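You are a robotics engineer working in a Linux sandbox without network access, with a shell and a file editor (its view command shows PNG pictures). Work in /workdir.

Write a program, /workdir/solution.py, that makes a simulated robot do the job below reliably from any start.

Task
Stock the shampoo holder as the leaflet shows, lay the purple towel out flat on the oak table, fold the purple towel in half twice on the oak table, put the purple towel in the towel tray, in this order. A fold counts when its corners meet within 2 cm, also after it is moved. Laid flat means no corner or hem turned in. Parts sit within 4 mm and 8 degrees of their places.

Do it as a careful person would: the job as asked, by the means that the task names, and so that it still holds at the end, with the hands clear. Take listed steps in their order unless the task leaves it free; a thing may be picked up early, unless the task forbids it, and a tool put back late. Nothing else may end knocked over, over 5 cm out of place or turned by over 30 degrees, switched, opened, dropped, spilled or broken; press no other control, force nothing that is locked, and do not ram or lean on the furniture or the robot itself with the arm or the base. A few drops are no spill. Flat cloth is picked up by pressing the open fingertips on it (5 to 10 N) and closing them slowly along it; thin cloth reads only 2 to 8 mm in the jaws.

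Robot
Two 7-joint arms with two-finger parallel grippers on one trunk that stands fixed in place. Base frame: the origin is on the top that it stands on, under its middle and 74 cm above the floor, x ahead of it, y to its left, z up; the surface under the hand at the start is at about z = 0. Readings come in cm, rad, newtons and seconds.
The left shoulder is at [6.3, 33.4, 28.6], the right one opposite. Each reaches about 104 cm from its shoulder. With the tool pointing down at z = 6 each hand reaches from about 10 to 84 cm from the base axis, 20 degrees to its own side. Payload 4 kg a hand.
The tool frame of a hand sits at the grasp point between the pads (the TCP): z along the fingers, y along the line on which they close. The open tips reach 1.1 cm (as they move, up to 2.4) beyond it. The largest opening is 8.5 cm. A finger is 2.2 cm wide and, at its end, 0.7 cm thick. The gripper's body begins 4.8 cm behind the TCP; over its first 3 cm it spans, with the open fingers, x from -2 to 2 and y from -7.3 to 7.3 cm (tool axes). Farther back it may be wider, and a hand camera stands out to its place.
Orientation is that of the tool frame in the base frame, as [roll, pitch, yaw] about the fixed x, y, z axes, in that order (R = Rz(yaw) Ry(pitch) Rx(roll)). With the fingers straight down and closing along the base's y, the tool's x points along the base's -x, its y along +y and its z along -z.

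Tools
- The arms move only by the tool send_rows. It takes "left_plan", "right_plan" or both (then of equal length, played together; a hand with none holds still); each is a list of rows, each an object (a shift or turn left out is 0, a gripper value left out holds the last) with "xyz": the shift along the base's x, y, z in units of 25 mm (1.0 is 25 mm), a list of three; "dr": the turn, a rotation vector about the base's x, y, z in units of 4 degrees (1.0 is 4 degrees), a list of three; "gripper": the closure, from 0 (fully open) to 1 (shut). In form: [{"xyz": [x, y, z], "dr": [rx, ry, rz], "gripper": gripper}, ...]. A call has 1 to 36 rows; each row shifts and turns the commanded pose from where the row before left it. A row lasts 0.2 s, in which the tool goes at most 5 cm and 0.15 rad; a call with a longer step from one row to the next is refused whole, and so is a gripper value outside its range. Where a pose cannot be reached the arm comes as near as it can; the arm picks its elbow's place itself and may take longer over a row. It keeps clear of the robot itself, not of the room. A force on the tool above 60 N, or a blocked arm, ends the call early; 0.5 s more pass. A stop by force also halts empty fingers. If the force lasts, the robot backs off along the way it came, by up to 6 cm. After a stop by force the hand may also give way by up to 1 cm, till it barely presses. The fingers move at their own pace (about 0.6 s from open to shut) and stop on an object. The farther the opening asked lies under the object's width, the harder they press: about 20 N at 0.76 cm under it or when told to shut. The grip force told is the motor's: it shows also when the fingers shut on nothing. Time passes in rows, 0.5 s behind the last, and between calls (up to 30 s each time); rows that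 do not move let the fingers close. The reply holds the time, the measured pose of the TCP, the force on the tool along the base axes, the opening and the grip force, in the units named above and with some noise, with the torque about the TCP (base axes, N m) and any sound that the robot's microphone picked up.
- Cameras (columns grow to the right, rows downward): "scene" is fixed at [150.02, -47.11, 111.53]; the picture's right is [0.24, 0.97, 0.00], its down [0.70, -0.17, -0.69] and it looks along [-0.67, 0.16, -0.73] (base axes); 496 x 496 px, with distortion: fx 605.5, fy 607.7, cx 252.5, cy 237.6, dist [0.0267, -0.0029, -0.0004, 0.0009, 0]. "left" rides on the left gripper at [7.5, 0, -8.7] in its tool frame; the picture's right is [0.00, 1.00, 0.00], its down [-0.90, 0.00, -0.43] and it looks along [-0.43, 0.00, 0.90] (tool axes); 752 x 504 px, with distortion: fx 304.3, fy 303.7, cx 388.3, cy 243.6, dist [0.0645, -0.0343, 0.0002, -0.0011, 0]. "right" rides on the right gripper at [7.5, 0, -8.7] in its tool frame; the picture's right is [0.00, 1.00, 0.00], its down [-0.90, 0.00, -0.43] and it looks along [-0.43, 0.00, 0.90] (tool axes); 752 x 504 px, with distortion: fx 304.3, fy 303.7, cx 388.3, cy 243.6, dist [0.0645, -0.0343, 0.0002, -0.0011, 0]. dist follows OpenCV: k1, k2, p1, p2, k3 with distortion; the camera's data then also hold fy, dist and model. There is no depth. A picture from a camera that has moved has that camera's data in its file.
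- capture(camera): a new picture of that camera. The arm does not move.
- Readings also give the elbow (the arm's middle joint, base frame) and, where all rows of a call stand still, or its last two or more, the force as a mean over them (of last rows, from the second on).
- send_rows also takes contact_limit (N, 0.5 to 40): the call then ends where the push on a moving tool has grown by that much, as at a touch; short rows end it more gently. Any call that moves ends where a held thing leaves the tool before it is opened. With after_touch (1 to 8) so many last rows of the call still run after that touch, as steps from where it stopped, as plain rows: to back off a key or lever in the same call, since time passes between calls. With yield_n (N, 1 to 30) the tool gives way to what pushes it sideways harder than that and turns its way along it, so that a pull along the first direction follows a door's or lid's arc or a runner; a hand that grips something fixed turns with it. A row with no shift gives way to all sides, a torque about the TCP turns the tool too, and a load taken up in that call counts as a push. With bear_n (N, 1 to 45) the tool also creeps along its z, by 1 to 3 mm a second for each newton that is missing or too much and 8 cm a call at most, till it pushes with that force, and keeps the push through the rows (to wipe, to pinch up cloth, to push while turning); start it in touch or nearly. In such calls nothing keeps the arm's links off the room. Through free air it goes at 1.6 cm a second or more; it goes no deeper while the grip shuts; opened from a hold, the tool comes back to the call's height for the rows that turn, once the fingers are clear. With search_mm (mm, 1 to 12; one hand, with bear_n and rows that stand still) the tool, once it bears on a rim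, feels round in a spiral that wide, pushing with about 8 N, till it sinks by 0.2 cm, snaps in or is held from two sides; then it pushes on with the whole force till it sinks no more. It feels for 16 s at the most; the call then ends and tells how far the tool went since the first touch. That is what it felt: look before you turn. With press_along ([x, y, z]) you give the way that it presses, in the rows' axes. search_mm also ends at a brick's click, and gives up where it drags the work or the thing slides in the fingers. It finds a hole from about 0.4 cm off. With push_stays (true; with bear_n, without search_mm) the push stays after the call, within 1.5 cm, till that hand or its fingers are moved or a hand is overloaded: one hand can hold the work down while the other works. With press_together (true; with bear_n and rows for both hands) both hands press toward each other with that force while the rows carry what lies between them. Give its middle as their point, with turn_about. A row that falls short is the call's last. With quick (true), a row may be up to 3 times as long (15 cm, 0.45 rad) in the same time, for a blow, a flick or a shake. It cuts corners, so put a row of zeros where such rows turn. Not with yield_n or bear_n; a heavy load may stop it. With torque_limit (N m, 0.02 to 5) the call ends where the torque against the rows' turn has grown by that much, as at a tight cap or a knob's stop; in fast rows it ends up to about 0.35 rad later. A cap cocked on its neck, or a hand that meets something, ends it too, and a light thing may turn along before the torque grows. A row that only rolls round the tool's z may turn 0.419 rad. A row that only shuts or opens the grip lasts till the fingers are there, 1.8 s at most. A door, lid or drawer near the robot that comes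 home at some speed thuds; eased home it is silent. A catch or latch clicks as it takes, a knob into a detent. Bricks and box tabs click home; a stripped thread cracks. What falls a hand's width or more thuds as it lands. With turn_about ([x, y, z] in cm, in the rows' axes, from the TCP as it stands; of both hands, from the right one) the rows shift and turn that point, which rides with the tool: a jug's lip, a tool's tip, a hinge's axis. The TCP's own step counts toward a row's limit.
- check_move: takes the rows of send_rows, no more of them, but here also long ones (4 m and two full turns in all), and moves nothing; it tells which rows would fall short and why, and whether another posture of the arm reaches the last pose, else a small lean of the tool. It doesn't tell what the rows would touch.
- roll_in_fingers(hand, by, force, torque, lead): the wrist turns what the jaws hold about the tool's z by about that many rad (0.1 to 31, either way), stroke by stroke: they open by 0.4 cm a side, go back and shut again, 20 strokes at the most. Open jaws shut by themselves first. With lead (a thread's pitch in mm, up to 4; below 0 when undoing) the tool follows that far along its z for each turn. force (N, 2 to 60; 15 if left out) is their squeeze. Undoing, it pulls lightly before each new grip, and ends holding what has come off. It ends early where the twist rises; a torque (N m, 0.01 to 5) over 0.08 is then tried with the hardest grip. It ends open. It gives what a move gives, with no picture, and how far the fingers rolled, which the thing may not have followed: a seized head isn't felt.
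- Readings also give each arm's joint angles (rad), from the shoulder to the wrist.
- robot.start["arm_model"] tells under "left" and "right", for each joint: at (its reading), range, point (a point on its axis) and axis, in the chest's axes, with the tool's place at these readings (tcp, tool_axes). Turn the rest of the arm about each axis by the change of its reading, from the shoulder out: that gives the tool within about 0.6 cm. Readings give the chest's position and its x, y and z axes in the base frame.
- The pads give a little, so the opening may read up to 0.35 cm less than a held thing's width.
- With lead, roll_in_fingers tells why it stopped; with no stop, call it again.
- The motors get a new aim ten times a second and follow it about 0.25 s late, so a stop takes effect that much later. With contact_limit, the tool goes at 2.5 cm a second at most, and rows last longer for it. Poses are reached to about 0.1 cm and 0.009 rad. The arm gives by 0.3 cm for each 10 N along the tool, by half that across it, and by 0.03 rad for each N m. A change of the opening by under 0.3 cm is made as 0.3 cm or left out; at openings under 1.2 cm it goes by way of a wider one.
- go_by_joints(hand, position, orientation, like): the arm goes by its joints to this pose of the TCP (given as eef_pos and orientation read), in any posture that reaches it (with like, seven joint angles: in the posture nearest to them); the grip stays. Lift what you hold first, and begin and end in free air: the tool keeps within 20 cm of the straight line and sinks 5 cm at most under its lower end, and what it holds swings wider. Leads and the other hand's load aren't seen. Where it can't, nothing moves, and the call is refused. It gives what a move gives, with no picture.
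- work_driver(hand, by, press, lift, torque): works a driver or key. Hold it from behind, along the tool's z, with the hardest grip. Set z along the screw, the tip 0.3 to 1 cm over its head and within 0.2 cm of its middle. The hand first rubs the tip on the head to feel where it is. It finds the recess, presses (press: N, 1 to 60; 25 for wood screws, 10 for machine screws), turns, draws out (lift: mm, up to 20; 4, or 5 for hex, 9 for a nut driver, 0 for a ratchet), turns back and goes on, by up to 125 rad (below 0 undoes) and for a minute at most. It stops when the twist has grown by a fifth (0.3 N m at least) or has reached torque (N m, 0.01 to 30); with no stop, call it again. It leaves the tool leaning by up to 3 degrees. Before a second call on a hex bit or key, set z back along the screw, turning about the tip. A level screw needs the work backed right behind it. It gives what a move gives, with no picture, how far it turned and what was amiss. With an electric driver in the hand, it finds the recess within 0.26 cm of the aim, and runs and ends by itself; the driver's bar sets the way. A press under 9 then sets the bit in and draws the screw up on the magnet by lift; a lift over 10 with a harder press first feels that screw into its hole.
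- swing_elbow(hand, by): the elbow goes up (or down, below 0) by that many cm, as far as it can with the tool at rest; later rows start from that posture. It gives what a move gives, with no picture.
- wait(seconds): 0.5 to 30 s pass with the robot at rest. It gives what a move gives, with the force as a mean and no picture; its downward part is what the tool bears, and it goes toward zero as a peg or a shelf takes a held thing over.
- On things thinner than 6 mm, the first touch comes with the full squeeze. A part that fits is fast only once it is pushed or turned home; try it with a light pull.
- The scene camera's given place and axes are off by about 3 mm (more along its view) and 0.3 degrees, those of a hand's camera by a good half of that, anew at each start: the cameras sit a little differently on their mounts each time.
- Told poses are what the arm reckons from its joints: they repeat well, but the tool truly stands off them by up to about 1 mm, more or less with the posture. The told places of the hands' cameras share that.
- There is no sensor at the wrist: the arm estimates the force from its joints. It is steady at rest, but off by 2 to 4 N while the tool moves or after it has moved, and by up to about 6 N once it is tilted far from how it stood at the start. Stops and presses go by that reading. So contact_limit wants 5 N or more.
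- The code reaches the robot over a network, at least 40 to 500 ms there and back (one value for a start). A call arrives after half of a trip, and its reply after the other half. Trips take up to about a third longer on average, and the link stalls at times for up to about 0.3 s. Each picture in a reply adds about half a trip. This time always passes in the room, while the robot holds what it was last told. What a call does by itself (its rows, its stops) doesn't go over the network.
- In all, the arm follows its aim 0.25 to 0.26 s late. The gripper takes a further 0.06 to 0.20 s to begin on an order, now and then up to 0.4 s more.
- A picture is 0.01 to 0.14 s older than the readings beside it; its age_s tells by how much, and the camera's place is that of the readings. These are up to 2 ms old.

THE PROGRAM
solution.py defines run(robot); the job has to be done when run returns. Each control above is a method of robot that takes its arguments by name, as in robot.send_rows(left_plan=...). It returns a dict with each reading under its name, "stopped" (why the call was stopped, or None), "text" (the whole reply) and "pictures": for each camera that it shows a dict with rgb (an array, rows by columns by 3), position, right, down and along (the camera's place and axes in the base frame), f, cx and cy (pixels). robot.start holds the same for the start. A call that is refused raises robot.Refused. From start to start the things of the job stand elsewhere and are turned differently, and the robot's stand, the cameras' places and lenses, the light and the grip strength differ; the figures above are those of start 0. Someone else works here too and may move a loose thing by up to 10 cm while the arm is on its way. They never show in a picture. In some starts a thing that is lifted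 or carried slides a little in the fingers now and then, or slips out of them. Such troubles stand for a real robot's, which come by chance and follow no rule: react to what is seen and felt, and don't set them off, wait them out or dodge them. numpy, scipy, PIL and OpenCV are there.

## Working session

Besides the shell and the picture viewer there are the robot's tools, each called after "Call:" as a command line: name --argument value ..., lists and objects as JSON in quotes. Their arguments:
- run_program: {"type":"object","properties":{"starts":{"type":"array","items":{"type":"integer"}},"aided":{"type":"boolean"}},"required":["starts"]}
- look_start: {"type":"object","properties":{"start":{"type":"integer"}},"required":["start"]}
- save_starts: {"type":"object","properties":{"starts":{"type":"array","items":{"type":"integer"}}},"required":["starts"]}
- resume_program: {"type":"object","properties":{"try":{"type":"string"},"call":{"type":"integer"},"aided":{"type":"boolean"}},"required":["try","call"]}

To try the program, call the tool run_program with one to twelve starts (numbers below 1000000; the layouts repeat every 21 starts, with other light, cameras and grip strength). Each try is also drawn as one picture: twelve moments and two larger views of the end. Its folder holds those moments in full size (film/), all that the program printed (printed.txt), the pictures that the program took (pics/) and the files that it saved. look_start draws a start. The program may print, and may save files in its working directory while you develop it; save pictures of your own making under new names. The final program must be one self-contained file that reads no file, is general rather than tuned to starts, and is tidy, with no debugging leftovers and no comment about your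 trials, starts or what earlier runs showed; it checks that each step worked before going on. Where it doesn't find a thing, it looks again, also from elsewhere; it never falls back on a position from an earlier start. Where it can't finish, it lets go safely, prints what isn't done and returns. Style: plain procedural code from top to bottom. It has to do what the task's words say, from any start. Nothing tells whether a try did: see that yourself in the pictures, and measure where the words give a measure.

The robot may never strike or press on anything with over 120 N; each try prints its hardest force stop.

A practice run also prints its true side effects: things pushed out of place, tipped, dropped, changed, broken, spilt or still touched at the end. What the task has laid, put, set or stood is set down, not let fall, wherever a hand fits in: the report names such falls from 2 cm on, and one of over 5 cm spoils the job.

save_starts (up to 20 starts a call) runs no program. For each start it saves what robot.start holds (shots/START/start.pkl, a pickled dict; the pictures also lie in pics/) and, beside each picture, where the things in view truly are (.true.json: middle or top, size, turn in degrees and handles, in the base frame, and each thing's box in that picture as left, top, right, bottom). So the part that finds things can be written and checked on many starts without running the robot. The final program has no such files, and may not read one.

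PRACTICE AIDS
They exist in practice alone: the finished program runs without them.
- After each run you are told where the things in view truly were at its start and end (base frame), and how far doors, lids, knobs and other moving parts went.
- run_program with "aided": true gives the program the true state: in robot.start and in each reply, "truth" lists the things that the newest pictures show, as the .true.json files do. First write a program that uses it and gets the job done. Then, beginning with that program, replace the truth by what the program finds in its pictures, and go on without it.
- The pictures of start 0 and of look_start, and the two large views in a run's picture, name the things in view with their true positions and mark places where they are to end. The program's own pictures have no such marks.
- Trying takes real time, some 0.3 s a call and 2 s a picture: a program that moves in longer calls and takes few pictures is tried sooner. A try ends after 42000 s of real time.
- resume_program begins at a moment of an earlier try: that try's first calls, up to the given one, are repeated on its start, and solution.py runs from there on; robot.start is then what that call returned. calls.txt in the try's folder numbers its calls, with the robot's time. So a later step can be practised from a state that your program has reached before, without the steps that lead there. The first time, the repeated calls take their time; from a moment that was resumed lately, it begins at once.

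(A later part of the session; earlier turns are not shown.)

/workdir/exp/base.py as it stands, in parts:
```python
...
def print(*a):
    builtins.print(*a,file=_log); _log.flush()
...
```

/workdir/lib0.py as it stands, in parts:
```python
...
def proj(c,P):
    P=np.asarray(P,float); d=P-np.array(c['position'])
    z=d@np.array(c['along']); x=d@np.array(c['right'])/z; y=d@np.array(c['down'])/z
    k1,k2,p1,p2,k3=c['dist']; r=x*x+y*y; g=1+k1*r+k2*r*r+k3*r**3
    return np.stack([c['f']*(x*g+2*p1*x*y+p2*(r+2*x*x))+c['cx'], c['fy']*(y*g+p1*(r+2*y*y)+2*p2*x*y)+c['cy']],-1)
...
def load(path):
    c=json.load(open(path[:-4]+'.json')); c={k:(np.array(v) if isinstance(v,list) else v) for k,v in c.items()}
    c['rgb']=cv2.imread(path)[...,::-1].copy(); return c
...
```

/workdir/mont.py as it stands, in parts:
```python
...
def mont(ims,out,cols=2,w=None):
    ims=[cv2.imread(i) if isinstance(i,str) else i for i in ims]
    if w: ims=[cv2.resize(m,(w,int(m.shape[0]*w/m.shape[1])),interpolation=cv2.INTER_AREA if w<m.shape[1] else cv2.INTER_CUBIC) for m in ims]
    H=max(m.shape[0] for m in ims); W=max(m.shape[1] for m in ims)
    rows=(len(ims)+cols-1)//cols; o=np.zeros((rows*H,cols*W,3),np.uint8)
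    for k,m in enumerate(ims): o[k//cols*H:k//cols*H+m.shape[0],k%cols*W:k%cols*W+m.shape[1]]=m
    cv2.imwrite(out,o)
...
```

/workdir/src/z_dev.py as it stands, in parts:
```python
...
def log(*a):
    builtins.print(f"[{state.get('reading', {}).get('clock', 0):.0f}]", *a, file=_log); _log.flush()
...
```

Call:
run_program --starts '[42,43,23,45,46,47,48,49,50,51,52]' --aided true

```text
start 42: the program ran to its end; ended at 46 s after 27 calls; force stops 0; side effects: none; picture: runs/019_start42/film.png
truly, at the start (base frame, cm): shampoo holder middle [52.1, -43.3, 1.5], turned 18.0 degrees; small shampoo bottle middle [47.0, -20.2, 5.8], turned -91.0 degrees; small rinse bottle middle [83.6, -37.1, 5.8], turned -33.0 degrees; scalp tonic bottle middle [71.3, -24.8, 5.8], turned -2.0 degrees; small mask tub middle [71.7, -48.1, 2.1], turned 42.0 degrees; scalp brush middle [57.2, -13.7, 2.4], turned 52.0 degrees; purple towel middle [29.9, -10.4, 2.1], its own corners [[32.3, -7.9, 0.3], [40.0, -11.4, 2.7], [38.8, -13.5, 4.5], [15.0, -20.2, 0.8]], 31% lying open; oak table top [28.8, -22.1, 0.0], turned 135.0 degrees; towel tray top [15.9, 16.6, 0.5], turned 135.0 degrees; shampoo holder leaflet middle [34.9, -60.6, 13.3], turned 129.0 degrees; towel tray middle [15.9, 16.6, 1.1], turned 135.0 degrees
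truly, at the end (base frame, cm): shampoo holder middle [52.1, -43.3, 1.5], turned 18.0 degrees; small shampoo bottle middle [47.0, -20.2, 5.8], turned -91.0 degrees; small rinse bottle middle [83.6, -37.1, 5.8], turned -33.0 degrees; scalp tonic bottle middle [71.3, -24.8, 5.8], turned -2.0 degrees; small mask tub middle [71.7, -48.1, 2.1], turned 42.0 degrees; scalp brush middle [57.2, -13.7, 2.4], turned 52.0 degrees; purple towel middle [29.9, -10.4, 2.1], its own corners [[32.3, -7.9, 0.3], [40.0, -11.4, 2.7], [38.8, -13.5, 4.5], [15.0, -20.2, 0.8]], 31% lying open; oak table top [28.8, -22.1, 0.0], turned 135.0 degrees; towel tray top [15.9, 16.6, 0.5], turned 135.0 degrees; shampoo holder leaflet middle [34.9, -60.6, 13.3], turned 129.0 degrees

start 43: the program ran to its end; ended at 48 s after 27 calls; force stops 0; side effects: none; picture: runs/019_start43/film.png
truly, at the start (base frame, cm): shampoo holder middle [50.1, -29.2, 1.5], turned -70.0 degrees; small shampoo bottle middle [71.2, -28.0, 5.8], turned 10.0 degrees; small rinse bottle middle [64.3, -33.6, 5.8], turned 174.0 degrees; scalp tonic bottle middle [46.9, -13.5, 5.8], turned 113.0 degrees; small mask tub middle [64.9, -45.0, 2.1], turned -85.0 degrees; scalp brush middle [76.7, -3.6, 2.4], turned -68.0 degrees; purple towel middle [64.3, 11.5, 2.1], its own corners [[67.2, 12.3, 0.3], [72.4, 5.2, 2.8], [70.3, 4.5, 4.1], [46.3, 11.0, 0.7]], 31% lying open; oak table top [49.8, 9.0, 0.0], turned 90.0 degrees; towel tray top [68.0, 45.5, 0.5], turned 90.0 degrees; shampoo holder leaflet middle [27.8, -25.0, 13.3], turned 94.0 degrees; towel tray middle [68.0, 45.5, 1.1], turned 90.0 degrees
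truly, at the end (base frame, cm): shampoo holder middle [50.1, -29.2, 1.5], turned -70.0 degrees; small shampoo bottle middle [71.2, -28.0, 5.8], turned 10.0 degrees; small rinse bottle middle [64.3, -33.6, 5.8], turned 174.0 degrees; scalp tonic bottle middle [46.9, -13.5, 5.8], turned 113.0 degrees; small mask tub middle [64.9, -45.0, 2.1], turned -85.0 degrees; scalp brush middle [76.7, -3.6, 2.4], turned -68.0 degrees; purple towel middle [64.3, 11.5, 2.1], its own corners [[67.2, 12.3, 0.3], [72.4, 5.2, 2.8], [70.3, 4.5, 4.1], [46.3, 11.0, 0.7]], 31% lying open; oak table top [49.8, 9.0, 0.0], turned 90.0 degrees; towel tray top [68.0, 45.5, 0.5], turned 90.0 degrees; shampoo holder leaflet middle [27.8, -25.0, 13.3], turned 94.0 degrees

start 23: the program ran to its end; ended at 53 s after 27 calls; force stops 0; side effects: none; picture: runs/019_start23/film.png
truly, at the start (base frame, cm): shampoo holder middle [57.8, -24.8, 1.5], turned -141.0 degrees; small shampoo bottle middle [62.6, -3.7, 5.8], turned 175.0 degrees; small rinse bottle middle [73.7, -34.7, 5.8], turned -20.0 degrees; scalp tonic bottle middle [49.6, 1.6, 5.8], turned -165.0 degrees; small mask tub middle [75.1, -11.6, 2.1], turned 146.0 degrees; scalp brush middle [75.5, -25.8, 2.4], turned 100.0 degrees; purple towel middle [59.7, 17.1, 2.2], its own corners [[63.6, 16.7, 0.3], [65.7, 8.3, 2.5], [63.6, 8.0, 3.9], [42.9, 22.4, 0.7]], 29% lying open; oak table top [49.8, 19.0, 0.0], turned 90.0 degrees; towel tray top [68.0, 55.5, 0.5], turned 90.0 degrees; shampoo holder leaflet middle [33.6, -8.6, 13.3], turned 92.0 degrees; towel tray middle [68.0, 55.5, 1.1], turned 90.0 degrees
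truly, at the end (base frame, cm): shampoo holder middle [57.8, -24.8, 1.5], turned -141.0 degrees; small shampoo bottle middle [62.6, -3.7, 5.8], turned 175.0 degrees; small rinse bottle middle [73.7, -34.7, 5.8], turned -20.0 degrees; scalp tonic bottle middle [49.6, 1.6, 5.8], turned -165.0 degrees; small mask tub middle [75.1, -11.6, 2.1], turned 146.0 degrees; scalp brush middle [75.5, -25.8, 2.4], turned 100.0 degrees; purple towel middle [59.7, 17.1, 2.2], its own corners [[63.6, 16.7, 0.3], [65.7, 8.3, 2.5], [63.6, 8.0, 3.9], [42.9, 22.4, 0.7]], 29% lying open; oak table top [49.8, 19.0, 0.0], turned 90.0 degrees; towel tray top [68.0, 55.5, 0.5], turned 90.0 degrees

start 45: the program ran to its end; ended at 46 s after 27 calls; force stops 0; side effects: none; picture: runs/019_start45/film.png
truly, at the start (base frame, cm): shampoo holder middle [46.1, -39.5, 1.5], turned -41.0 degrees; small shampoo bottle middle [38.5, -26.0, 5.8], turned -22.0 degrees; small rinse bottle middle [59.9, -26.4, 5.8], turned -144.0 degrees; scalp tonic bottle middle [61.8, -13.5, 5.8], turned 25.0 degrees; small mask tub middle [66.1, -19.6, 2.1], turned 158.0 degrees; scalp brush middle [80.1, -25.4, 2.4], turned -63.0 degrees; purple towel middle [42.6, -11.5, 2.1], its own corners [[45.6, -9.1, 0.3], [53.1, -13.6, 3.4], [51.7, -15.4, 4.5], [27.6, -20.3, 0.7]], 29% lying open; oak table top [28.8, -22.1, 0.0], turned 135.0 degrees; towel tray top [15.9, 16.6, 0.5], turned 135.0 degrees; shampoo holder leaflet middle [37.4, -62.4, 13.3], turned 127.0 degrees
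truly, at the end (base frame, cm): shampoo holder middle [46.1, -39.5, 1.5], turned -41.0 degrees; small shampoo bottle middle [38.5, -26.0, 5.8], turned -22.0 degrees; small rinse bottle middle [59.9, -26.4, 5.8], turned -144.0 degrees; scalp tonic bottle middle [61.8, -13.5, 5.8], turned 25.0 degrees; small mask tub middle [66.1, -19.6, 2.1], turned 158.0 degrees; scalp brush middle [80.1, -25.4, 2.4], turned -63.0 degrees; purple towel middle [42.6, -11.5, 2.1], its own corners [[45.6, -9.1, 0.3], [53.1, -13.6, 3.4], [51.7, -15.4, 4.5], [27.6, -20.3, 0.7]], 29% lying open; oak table top [28.8, -22.1, 0.0], turned 135.0 degrees; towel tray top [15.9, 16.6, 0.5], turned 135.0 degrees; shampoo holder leaflet middle [37.4, -62.4, 13.3], turned 127.0 degrees

start 46: the program ran to its end; ended at 53 s after 27 calls; force stops 0; side effects: none; picture: runs/019_start46/film.png
truly, at the start (base frame, cm): shampoo holder middle [53.7, -43.1, 1.5], turned 114.0 degrees; small shampoo bottle middle [71.2, -50.9, 5.8], turned 157.0 degrees; small rinse bottle middle [64.2, -29.4, 5.8], turned 90.0 degrees; scalp tonic bottle middle [49.0, -19.5, 5.8], turned 161.0 degrees; small mask tub middle [74.5, -29.3, 2.1], turned 27.0 degrees; scalp brush middle [87.2, -35.2, 2.4], turned -8.0 degrees; purple towel middle [31.1, -8.4, 2.2], its own corners [[32.5, -5.5, 0.3], [42.4, -7.3, 1.8], [40.6, -9.4, 3.8], [17.7, -20.4, 0.8]], 28% lying open; oak table top [28.8, -22.1, 0.0], turned 135.0 degrees; towel tray top [15.9, 16.6, 0.5], turned 135.0 degrees; shampoo holder leaflet middle [34.4, -55.6, 13.3], turned 136.0 degrees
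truly, at the end (base frame, cm): shampoo holder middle [53.7, -43.1, 1.5], turned 114.0 degrees; small shampoo bottle middle [71.2, -50.9, 5.8], turned 157.0 degrees; small rinse bottle middle [64.2, -29.4, 5.8], turned 90.0 degrees; scalp tonic bottle middle [49.0, -19.5, 5.8], turned 161.0 degrees; small mask tub middle [74.5, -29.3, 2.1], turned 27.0 degrees; scalp brush middle [87.2, -35.2, 2.4], turned -8.0 degrees; purple towel middle [31.1, -8.4, 2.2], its own corners [[32.5, -5.5, 0.3], [42.4, -7.3, 1.8], [40.6, -9.4, 3.8], [17.7, -20.4, 0.8]], 28% lying open; oak table top [28.8, -22.1, 0.0], turned 135.0 degrees; towel tray top [15.9, 16.6, 0.5], turned 135.0 degrees; shampoo holder leaflet middle [34.4, -55.6, 13.3], turned 136.0 degrees

start 47: the program ran to its end; ended at 48 s after 27 calls; force stops 0; side effects: none; picture: runs/019_start47/film.png
truly, at the start (base frame, cm): shampoo holder middle [52.4, -45.7, 1.5], turned -53.0 degrees; small shampoo bottle middle [55.8, -24.8, 5.8], turned 27.0 degrees; small rinse bottle middle [48.6, -19.8, 5.8], turned -9.0 degrees; scalp tonic bottle middle [67.2, -37.3, 5.8], turned -55.0 degrees; small mask tub middle [72.4, -47.6, 2.1], turned -179.0 degrees; scalp brush middle [59.9, -17.5, 2.4], turned -56.0 degrees; purple towel middle [38.2, -17.8, 2.2], its own corners [[39.0, -14.9, 0.3], [48.2, -14.0, 1.9], [47.4, -15.5, 5.0], [30.4, -33.5, 0.8]], 30% lying open; oak table top [28.8, -22.1, 0.0], turned 135.0 degrees; shampoo holder leaflet middle [26.0, -55.1, 13.3], turned 136.0 degrees
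truly, at the end (base frame, cm): shampoo holder middle [52.4, -45.7, 1.5], turned -53.0 degrees; small shampoo bottle middle [55.8, -24.8, 5.8], turned 27.0 degrees; small rinse bottle middle [48.6, -19.8, 5.8], turned -9.0 degrees; scalp tonic bottle middle [67.2, -37.3, 5.8], turned -55.0 degrees; small mask tub middle [72.4, -47.6, 2.1], turned -179.0 degrees; scalp brush middle [59.9, -17.5, 2.4], turned -56.0 degrees; purple towel middle [38.2, -17.8, 2.2], its own corners [[39.0, -14.9, 0.3], [48.2, -14.0, 1.9], [47.4, -15.5, 5.0], [30.4, -33.5, 0.8]], 30% lying open; oak table top [28.8, -22.1, 0.0], turned 135.0 degrees; towel tray top [15.9, 16.6, 0.5], turned 135.0 degrees; shampoo holder leaflet middle [26.0, -55.1, 13.3], turned 136.0 degrees

start 48: the program ran to its end; ended at 46 s after 27 calls; force stops 0; side effects: none; picture: runs/019_start48/film.png
truly, at the start (base frame, cm): shampoo holder middle [56.6, -16.7, 1.5], turned -129.0 degrees; small shampoo bottle middle [83.9, -24.4, 5.8], turned 129.0 degrees; small rinse bottle middle [46.7, -34.1, 5.8], turned -75.0 degrees; scalp tonic bottle middle [76.5, -29.5, 5.8], turned -37.0 degrees; small mask tub middle [62.8, -33.1, 2.1], turned -77.0 degrees; scalp brush middle [74.3, -39.1, 2.4], turned -149.0 degrees; purple towel middle [66.2, 6.5, 2.1], its own corners [[69.6, 7.5, 0.3], [74.8, 0.0, 3.2], [72.4, -1.0, 4.5], [49.1, 8.1, 0.7]], 29% lying open; oak table top [49.8, 4.0, 0.0], turned 90.0 degrees; towel tray top [68.0, 40.5, 0.5], turned 90.0 degrees; shampoo holder leaflet middle [31.5, -19.6, 13.3], turned 90.0 degrees
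truly, at the end (base frame, cm): shampoo holder middle [56.6, -16.7, 1.5], turned -129.0 degrees; small shampoo bottle middle [83.9, -24.4, 5.8], turned 129.0 degrees; small rinse bottle middle [46.7, -34.1, 5.8], turned -75.0 degrees; scalp tonic bottle middle [76.5, -29.5, 5.8], turned -37.0 degrees; small mask tub middle [62.8, -33.1, 2.1], turned -77.0 degrees; scalp brush middle [74.3, -39.1, 2.4], turned -149.0 degrees; purple towel middle [66.2, 6.5, 2.1], its own corners [[69.6, 7.5, 0.3], [74.8, 0.0, 3.2], [72.4, -1.0, 4.5], [49.1, 8.1, 0.7]], 29% lying open; oak table top [49.8, 4.0, 0.0], turned 90.0 degrees; towel tray top [68.0, 40.5, 0.5], turned 90.0 degrees

start 49: the program ran to its end; ended at 59 s after 27 calls; force stops 0; side effects: none; picture: runs/019_start49/film.png
truly, at the start (base frame, cm): shampoo holder middle [48.9, -38.9, 1.5], turned -13.0 degrees; small shampoo bottle middle [64.0, -28.7, 5.8], turned 175.0 degrees; small rinse bottle middle [55.0, -10.1, 5.8], turned -41.0 degrees; scalp tonic bottle middle [75.5, -28.4, 5.8], turned -164.0 degrees; small mask tub middle [60.0, -22.0, 2.1], turned -137.0 degrees; scalp brush middle [82.2, -33.8, 2.4], turned 76.0 degrees; purple towel middle [40.6, -12.0, 2.1], its own corners [[41.3, -8.4, 0.3], [50.4, -8.0, 2.7], [50.2, -10.1, 4.5], [31.6, -27.0, 0.7]], 29% lying open; oak table top [28.8, -22.1, 0.0], turned 135.0 degrees; towel tray top [15.9, 16.6, 0.5], turned 135.0 degrees; shampoo holder leaflet middle [34.7, -56.9, 13.3], turned 136.0 degrees
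truly, at the end (base frame, cm): shampoo holder middle [48.9, -38.9, 1.5], turned -13.0 degrees; small shampoo bottle middle [64.0, -28.7, 5.8], turned 175.0 degrees; small rinse bottle middle [55.0, -10.1, 5.8], turned -41.0 degrees; scalp tonic bottle middle [75.5, -28.4, 5.8], turned -164.0 degrees; small mask tub middle [60.0, -22.0, 2.1], turned -137.0 degrees; scalp brush middle [82.2, -33.8, 2.4], turned 76.0 degrees; purple towel middle [40.6, -12.0, 2.1], its own corners [[41.3, -8.4, 0.3], [50.4, -8.0, 2.7], [50.2, -10.1, 4.5], [31.6, -27.0, 0.7]], 29% lying open; oak table top [28.8, -22.1, 0.0], turned 135.0 degrees; towel tray top [15.9, 16.6, 0.5], turned 135.0 degrees; shampoo holder leaflet middle [34.7, -56.9, 13.3], turned 136.0 degrees

start 50: the program ran to its end; ended at 48 s after 27 calls; force stops 0; side effects: none; picture: runs/019_start50/film.png
truly, at the start (base frame, cm): shampoo holder middle [49.6, -29.7, 1.5], turned -79.0 degrees; small shampoo bottle middle [80.9, -43.6, 5.8], turned 7.0 degrees; small rinse bottle middle [75.0, -50.2, 5.8], turned -126.0 degrees; scalp tonic bottle middle [66.7, -37.0, 5.8], turned 169.0 degrees; small mask tub middle [74.8, -21.6, 2.1], turned -6.0 degrees; scalp brush middle [65.1, -24.4, 2.4], turned 51.0 degrees; purple towel middle [61.4, 1.9, 2.1], its own corners [[64.5, 2.7, 0.3], [70.1, -4.0, 2.2], [68.1, -4.8, 5.0], [44.0, -0.8, 0.8]], 31% lying open; oak table top [49.8, 4.0, 0.0], turned 90.0 degrees; towel tray top [68.0, 40.5, 0.5], turned 90.0 degrees; shampoo holder leaflet middle [26.6, -28.5, 13.3], turned 90.0 degrees
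truly, at the end (base frame, cm): shampoo holder middle [49.6, -29.7, 1.5], turned -79.0 degrees; small shampoo bottle middle [80.9, -43.6, 5.8], turned 7.0 degrees; small rinse bottle middle [75.0, -50.2, 5.8], turned -126.0 degrees; scalp tonic bottle middle [66.7, -37.0, 5.8], turned 169.0 degrees; small mask tub middle [74.8, -21.6, 2.1], turned -6.0 degrees; scalp brush middle [65.1, -24.4, 2.4], turned 51.0 degrees; purple towel middle [61.4, 1.9, 2.1], its own corners [[64.5, 2.7, 0.3], [70.1, -4.0, 2.2], [68.1, -4.8, 5.0], [44.0, -0.8, 0.8]], 31% lying open; oak table top [49.8, 4.0, 0.0], turned 90.0 degrees; towel tray top [68.0, 40.5, 0.5], turned 90.0 degrees; shampoo holder leaflet middle [26.6, -28.5, 13.3], turned 90.0 degrees

start 51: the program ran to its end; ended at 54 s after 27 calls; force stops 0; side effects: none; picture: runs/019_start51/film.png
truly, at the start (base frame, cm): shampoo holder middle [55.1, -7.7, 1.5], turned -173.0 degrees; small shampoo bottle middle [80.9, -20.1, 5.8], turned 145.0 degrees; small rinse bottle middle [68.6, -23.3, 5.8], turned 115.0 degrees; scalp tonic bottle middle [64.9, -34.2, 5.8], turned 108.0 degrees; small mask tub middle [68.9, -1.9, 2.1], turned -178.0 degrees; scalp brush middle [77.1, -29.9, 2.4], turned 63.0 degrees; purple towel middle [61.9, 10.1, 2.0], its own corners [[65.4, 10.2, 0.3], [67.9, 2.0, 2.8], [66.5, 2.3, 4.6], [45.0, 14.5, 0.8]], 31% lying open; oak table top [49.8, 14.0, 0.0], turned 90.0 degrees; towel tray top [68.0, 50.5, 0.5], turned 90.0 degrees; shampoo holder leaflet middle [27.1, -6.5, 13.3], turned 90.0 degrees; towel tray middle [68.0, 50.5, 1.1], turned 90.0 degrees
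truly, at the end (base frame, cm): shampoo holder middle [55.1, -7.7, 1.5], turned -173.0 degrees; small shampoo bottle middle [80.9, -20.1, 5.8], turned 145.0 degrees; small rinse bottle middle [68.6, -23.3, 5.8], turned 115.0 degrees; scalp tonic bottle middle [64.9, -34.2, 5.8], turned 108.0 degrees; small mask tub middle [68.9, -1.9, 2.1], turned -178.0 degrees; scalp brush middle [77.1, -29.9, 2.4], turned 63.0 degrees; purple towel middle [61.9, 10.1, 2.0], its own corners [[65.4, 10.2, 0.3], [67.9, 2.0, 2.8], [66.5, 2.3, 4.6], [45.0, 14.5, 0.8]], 31% lying open; oak table top [49.8, 14.0, 0.0], turned 90.0 degrees; towel tray top [68.0, 50.5, 0.5], turned 90.0 degrees

start 52: the program ran to its end; ended at 48 s after 27 calls; force stops 0; side effects: none; picture: runs/019_start52/film.png
truly, at the start (base frame, cm): shampoo holder middle [50.8, -27.5, 1.5], turned 178.0 degrees; small shampoo bottle middle [71.0, -54.4, 5.8], turned 102.0 degrees; small rinse bottle middle [71.0, -37.8, 5.8], turned -63.0 degrees; scalp tonic bottle middle [85.0, -29.6, 5.8], turned -78.0 degrees; small mask tub middle [63.1, -14.8, 2.1], turned -160.0 degrees; scalp brush middle [70.9, -27.8, 2.4], turned -139.0 degrees; purple towel middle [64.5, 3.7, 2.1], its own corners [[68.3, 3.8, 0.3], [71.1, -4.7, 3.2], [68.5, -5.1, 4.4], [47.8, 8.6, 0.7]], 29% lying open; oak table top [49.7, -1.0, 0.0], turned 90.0 degrees; towel tray top [68.0, 35.5, 0.5], turned 90.0 degrees; shampoo holder leaflet middle [29.1, -20.1, 13.3], turned 91.0 degrees
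truly, at the end (base frame, cm): shampoo holder middle [50.8, -27.5, 1.5], turned 178.0 degrees; small shampoo bottle middle [71.0, -54.4, 5.8], turned 102.0 degrees; small rinse bottle middle [71.0, -37.8, 5.8], turned -63.0 degrees; scalp tonic bottle middle [85.0, -29.6, 5.8], turned -78.0 degrees; small mask tub middle [63.1, -14.8, 2.1], turned -160.0 degrees; scalp brush middle [70.9, -27.8, 2.4], turned -139.0 degrees; purple towel middle [64.5, 3.7, 2.1], its own corners [[68.3, 3.8, 0.3], [71.1, -4.7, 3.2], [68.5, -5.1, 4.4], [47.8, 8.6, 0.7]], 29% lying open; oak table top [49.7, -1.0, 0.0], turned 90.0 degrees; towel tray top [68.0, 35.5, 0.5], turned 90.0 degrees
```

```bash
cd /workdir && cat runs/019_start23/log.txt; grep -h '>' runs/019*/log.txt | cut -c1-150 | head; cat > sv.py <<'EOF'
import pickle,cv2,numpy as np,glob
def survey(s):
    shots,T=pickle.load(open(glob.glob(f'runs/*_start{s}/survey.pkl')[0],'rb'))
    for c in shots: c['rgb']=cv2.imdecode(c['rgb'],1)
    return shots,T
EOF
python3 -c "
from sv import *; from mont import mont
sh,T=survey(42); print([(c['name'],c['rgb'].shape,c['f']) for c in sh[:3]]); mont([cv2.resize(c['rgb'][...,::-1],(500,335)) for c in sh],'v/m.png',4)"
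```

```text
[11] left [36.6, 64.6, 44.0] [-0.932, -0.084, -0.112, 1.658, -0.024, 1.016, 0.028]
[20] right [36.7, -64.5, 44.0] [-0.866, -0.084, -0.056, 1.66, -0.01, 1.018, 0.009]
[21] right 0.8 [0.0, -0.0, 0.0] 13.8 0.4
[24] right 0.2 [-0.1, -0.1, 0.1] 17.7 1.4
[28] right -0.45 [0.1, 0.1, 0.0] 17.7 3.2
[30] right -0.45 [0.0, 0.0, -0.1] 10.3 8.2
[34] right 0.3 [0.0, 0.2, 0.0] 10.3 5.1
[38] left 0.8 [-0.0, -0.0, -0.0] 13.8 0.1
[41] left 0.2 [-0.1, 0.1, 0.0] 17.7 1.6
[44] left -0.45 [0.0, 0.0, 0.0] 17.7 3.1
[46] left -0.45 [0.0, 0.1, 0.0] 10.3 8.0
[50] left 0.3 [0.1, -0.3, 0.1] 10.3 5.2
[('scene0', (496, 496, 3), 428.3), ('scene', (496, 496, 3), 428.3), ('right', (504, 752, 3), 304.3)]
```

View /workdir/v/m.png

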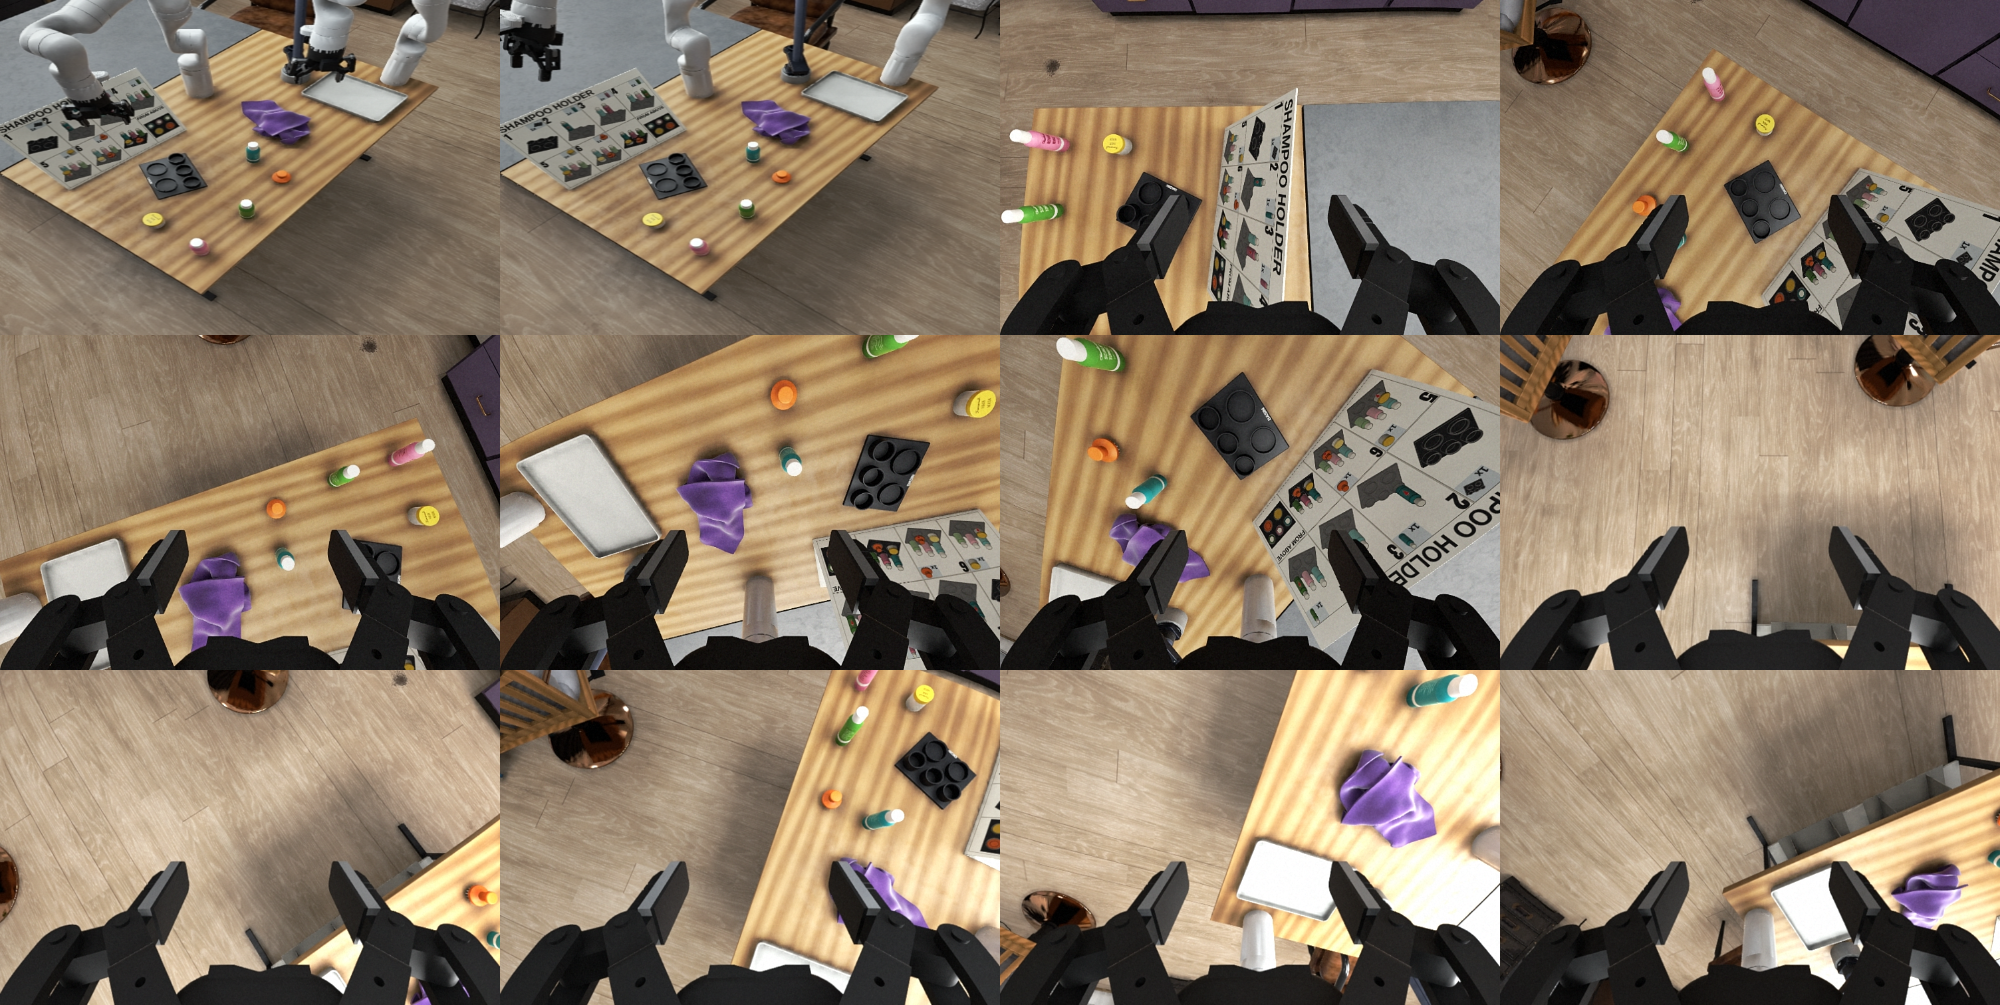

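```bash
cd /workdir && cat > t_col.py <<'EOF'
from sv import *; from lib0 import proj; from maps import box
for s in (42,43,23,45,46,47,48,49,50,51,52):
    sh,T=survey(s); t=T['oak table']; out=[]
    for k in (1,3,5,9,10):
        c=sh[k]; im=cv2.GaussianBlur(c['rgb'].astype(np.float32),(0,0),1.0)+4
        a=np.radians(t['yaw']); e=np.array([np.cos(a),np.sin(a)]); f=np.array([e[1],-e[0]])
        def samp(us,vs):
            U,V=np.meshgrid(us,vs); P=np.array(t['top'][:2])+U.reshape(-1,1)*e+V.reshape(-1,1)*f
            q=proj(c,np.c_[P,np.zeros(len(P))]); H,W=im.shape[:2]
            ok=(q[:,0]>0)&(q[:,0]<W-1)&(q[:,1]>0)&(q[:,1]<(H-1 if k==1 else 280))&((np.c_[P,0*P[:,0]]-c['position'])@c['along']>15)
            v=im[q[ok,1].astype(int),q[ok,0].astype(int)]
            if len(v)<30: return '-'
            return f"{np.median(v[:,1]):3.0f} {np.median(np.log(v[:,0]/v[:,1])):.2f} "+'/'.join(f"{-x:.2f}" for x in np.percentile(np.log(v[:,2]/v[:,1]),[50,85]))
        out.append(samp(np.arange(-58,25.),np.arange(20,36.))+' f '+samp(np.arange(-58,58.),np.arange(42,55.)))
    print(s,' | '.join(out))
EOF
python3 t_col.py
```

```text
42 142 0.21 0.35/0.31 f  87 0.11 0.16/0.14 | 125 0.26 0.42/0.39 f 121 0.14 0.19/0.17 | 149 0.23 0.41/0.37 f 137 0.14 0.20/0.18 | 176 0.21 0.37/0.31 f 127 0.13 0.15/0.14 | 226 0.13 0.31/0.27 f 148 0.12 0.15/0.14
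43 152 0.22 0.37/0.30 f 100 0.13 0.11/-0.04 | 169 0.18 0.37/0.30 f 165 0.08 0.13/0.11 | 160 0.18 0.38/0.16 f 150 0.18 0.36/-0.00 | 143 0.25 0.39/0.32 f 137 0.13 0.16/0.12 | 149 0.20 0.35/0.28 f 152 0.18 0.23/-0.03
23 175 0.22 0.41/0.34 f 139 0.18 0.24/0.22 | 171 0.23 0.44/0.38 f 176 0.12 0.17/0.15 | 142 0.26 0.41/0.05 f 155 0.16 0.34/-0.01 | 160 0.27 0.44/0.40 f 162 0.16 0.19/0.16 | 163 0.24 0.44/0.37 f 159 0.25 0.37/-0.44
45 119 0.28 0.45/0.34 f 105 0.20 0.22/0.18 | 155 0.25 0.44/0.40 f 151 0.15 0.20/0.18 | 165 0.23 0.41/0.31 f 152 0.16 0.22/0.19 | 180 0.24 0.42/0.31 f 140 0.19 0.20/0.18 | 204 0.20 0.32/-0.32 f 144 0.18 0.19/0.17
46 122 0.26 0.34/0.29 f  85 0.12 0.15/0.13 | 128 0.34 0.39/0.35 f 119 0.20 0.17/0.17 | 142 0.31 0.39/0.35 f 153 0.18 0.19/0.17 | 130 0.40 0.45/0.42 f  97 0.27 0.23/0.21 | 158 0.34 0.43/0.39 f 107 0.27 0.23/0.21
47 160 0.25 0.35/0.31 f 108 0.17 0.13/0.12 | 194 0.21 0.38/0.34 f 189 0.11 0.14/0.12 | 210 0.19 0.36/0.31 f 192 0.12 0.15/0.12 | 190 0.20 0.33/0.26 f 146 0.13 0.11/0.10 | 230 0.12 0.25/0.22 f 163 0.13 0.11/0.09
48 156 0.20 0.33/0.15 f 117 0.15 0.11/0.10 | 161 0.18 0.31/0.24 f 169 0.08 0.08/0.06 | 165 0.22 0.36/0.30 f 155 0.16 0.28/-0.08 | 147 0.21 0.35/0.27 f 148 0.10 0.11/0.09 | 173 0.15 0.28/0.23 f 175 0.14 0.22/-0.01
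49 161 0.23 0.36/0.29 f 106 0.19 0.17/0.15 | 163 0.24 0.41/0.34 f 160 0.16 0.16/0.14 | 176 0.23 0.36/0.27 f 155 0.18 0.18/0.16 | 173 0.20 0.34/0.23 f 137 0.16 0.16/0.14 | 211 0.16 0.26/0.17 f 147 0.17 0.16/0.14
50 188 0.19 0.36/0.28 f 148 0.15 0.18/0.16 | 186 0.19 0.36/0.29 f 192 0.10 0.13/0.11 | 156 0.23 0.39/0.03 f 174 0.19 0.36/0.28 | 172 0.18 0.37/0.29 f 174 0.09 0.14/0.12 | 184 0.17 0.29/-0.65 f 202 0.13 0.25/0.01
51 128 0.29 0.33/0.28 f  79 0.17 0.11/0.10 | 136 0.26 0.32/0.26 f 137 0.12 0.09/0.08 | 112 0.27 0.30/-0.04 f 107 0.26 0.26/-0.09 | 131 0.28 0.35/0.30 f 128 0.15 0.13/0.11 | 165 0.21 0.32/0.19 f 185 0.19 0.26/-0.02
52 156 0.23 0.38/0.34 f 112 0.17 0.19/0.17 | 156 0.23 0.41/0.35 f 164 0.13 0.16/0.15 | 129 0.28 0.43/0.08 f 145 0.23 0.40/0.09 | 139 0.24 0.41/0.14 f 146 0.11 0.18/0.15 | 183 0.16 0.31/0.23 f 184 0.13 0.08/0.02
```

```bash
cd /workdir && cat > t_leaf.py <<'EOF'
from sv import *; from lib0 import proj; from mont import mont
ims=[]
for s,ks in((51,(1,4,5,10)),(47,(1,2,5,10)),(52,(1,2,5,10))):
  sh,T=survey(s); t=T['shampoo holder leaflet']; a=np.radians(t['yaw']); e=np.array([np.cos(a),np.sin(a),0]); f=np.array([e[1],-e[0],0]); C=np.array([*t['centre'][:2],0])
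  for k in ks:
    c=sh[k]; im=c['rgb'][...,::-1].copy()
    for u in(-21,21):
        P=np.array([C+u*e+f*v+[0,0,z] for v,z in((9.65,0),(-3.3,26.5),(-9.65,0))]); 
        for p in proj(c,P): cv2.circle(im,tuple(np.clip(p,-999,9999).astype(int).tolist()),4,(0,0,255),1)
    if k==1:
        for z in range(0,100,10): cv2.circle(im,tuple(proj(c,[0,0,z]).astype(int).tolist()),2,(0,255,0),1)
    ims.append(cv2.resize(im,(500,400)))
mont(ims,'v/m.png',4)
EOF
python3 t_leaf.py
```

```text
(no output)
```

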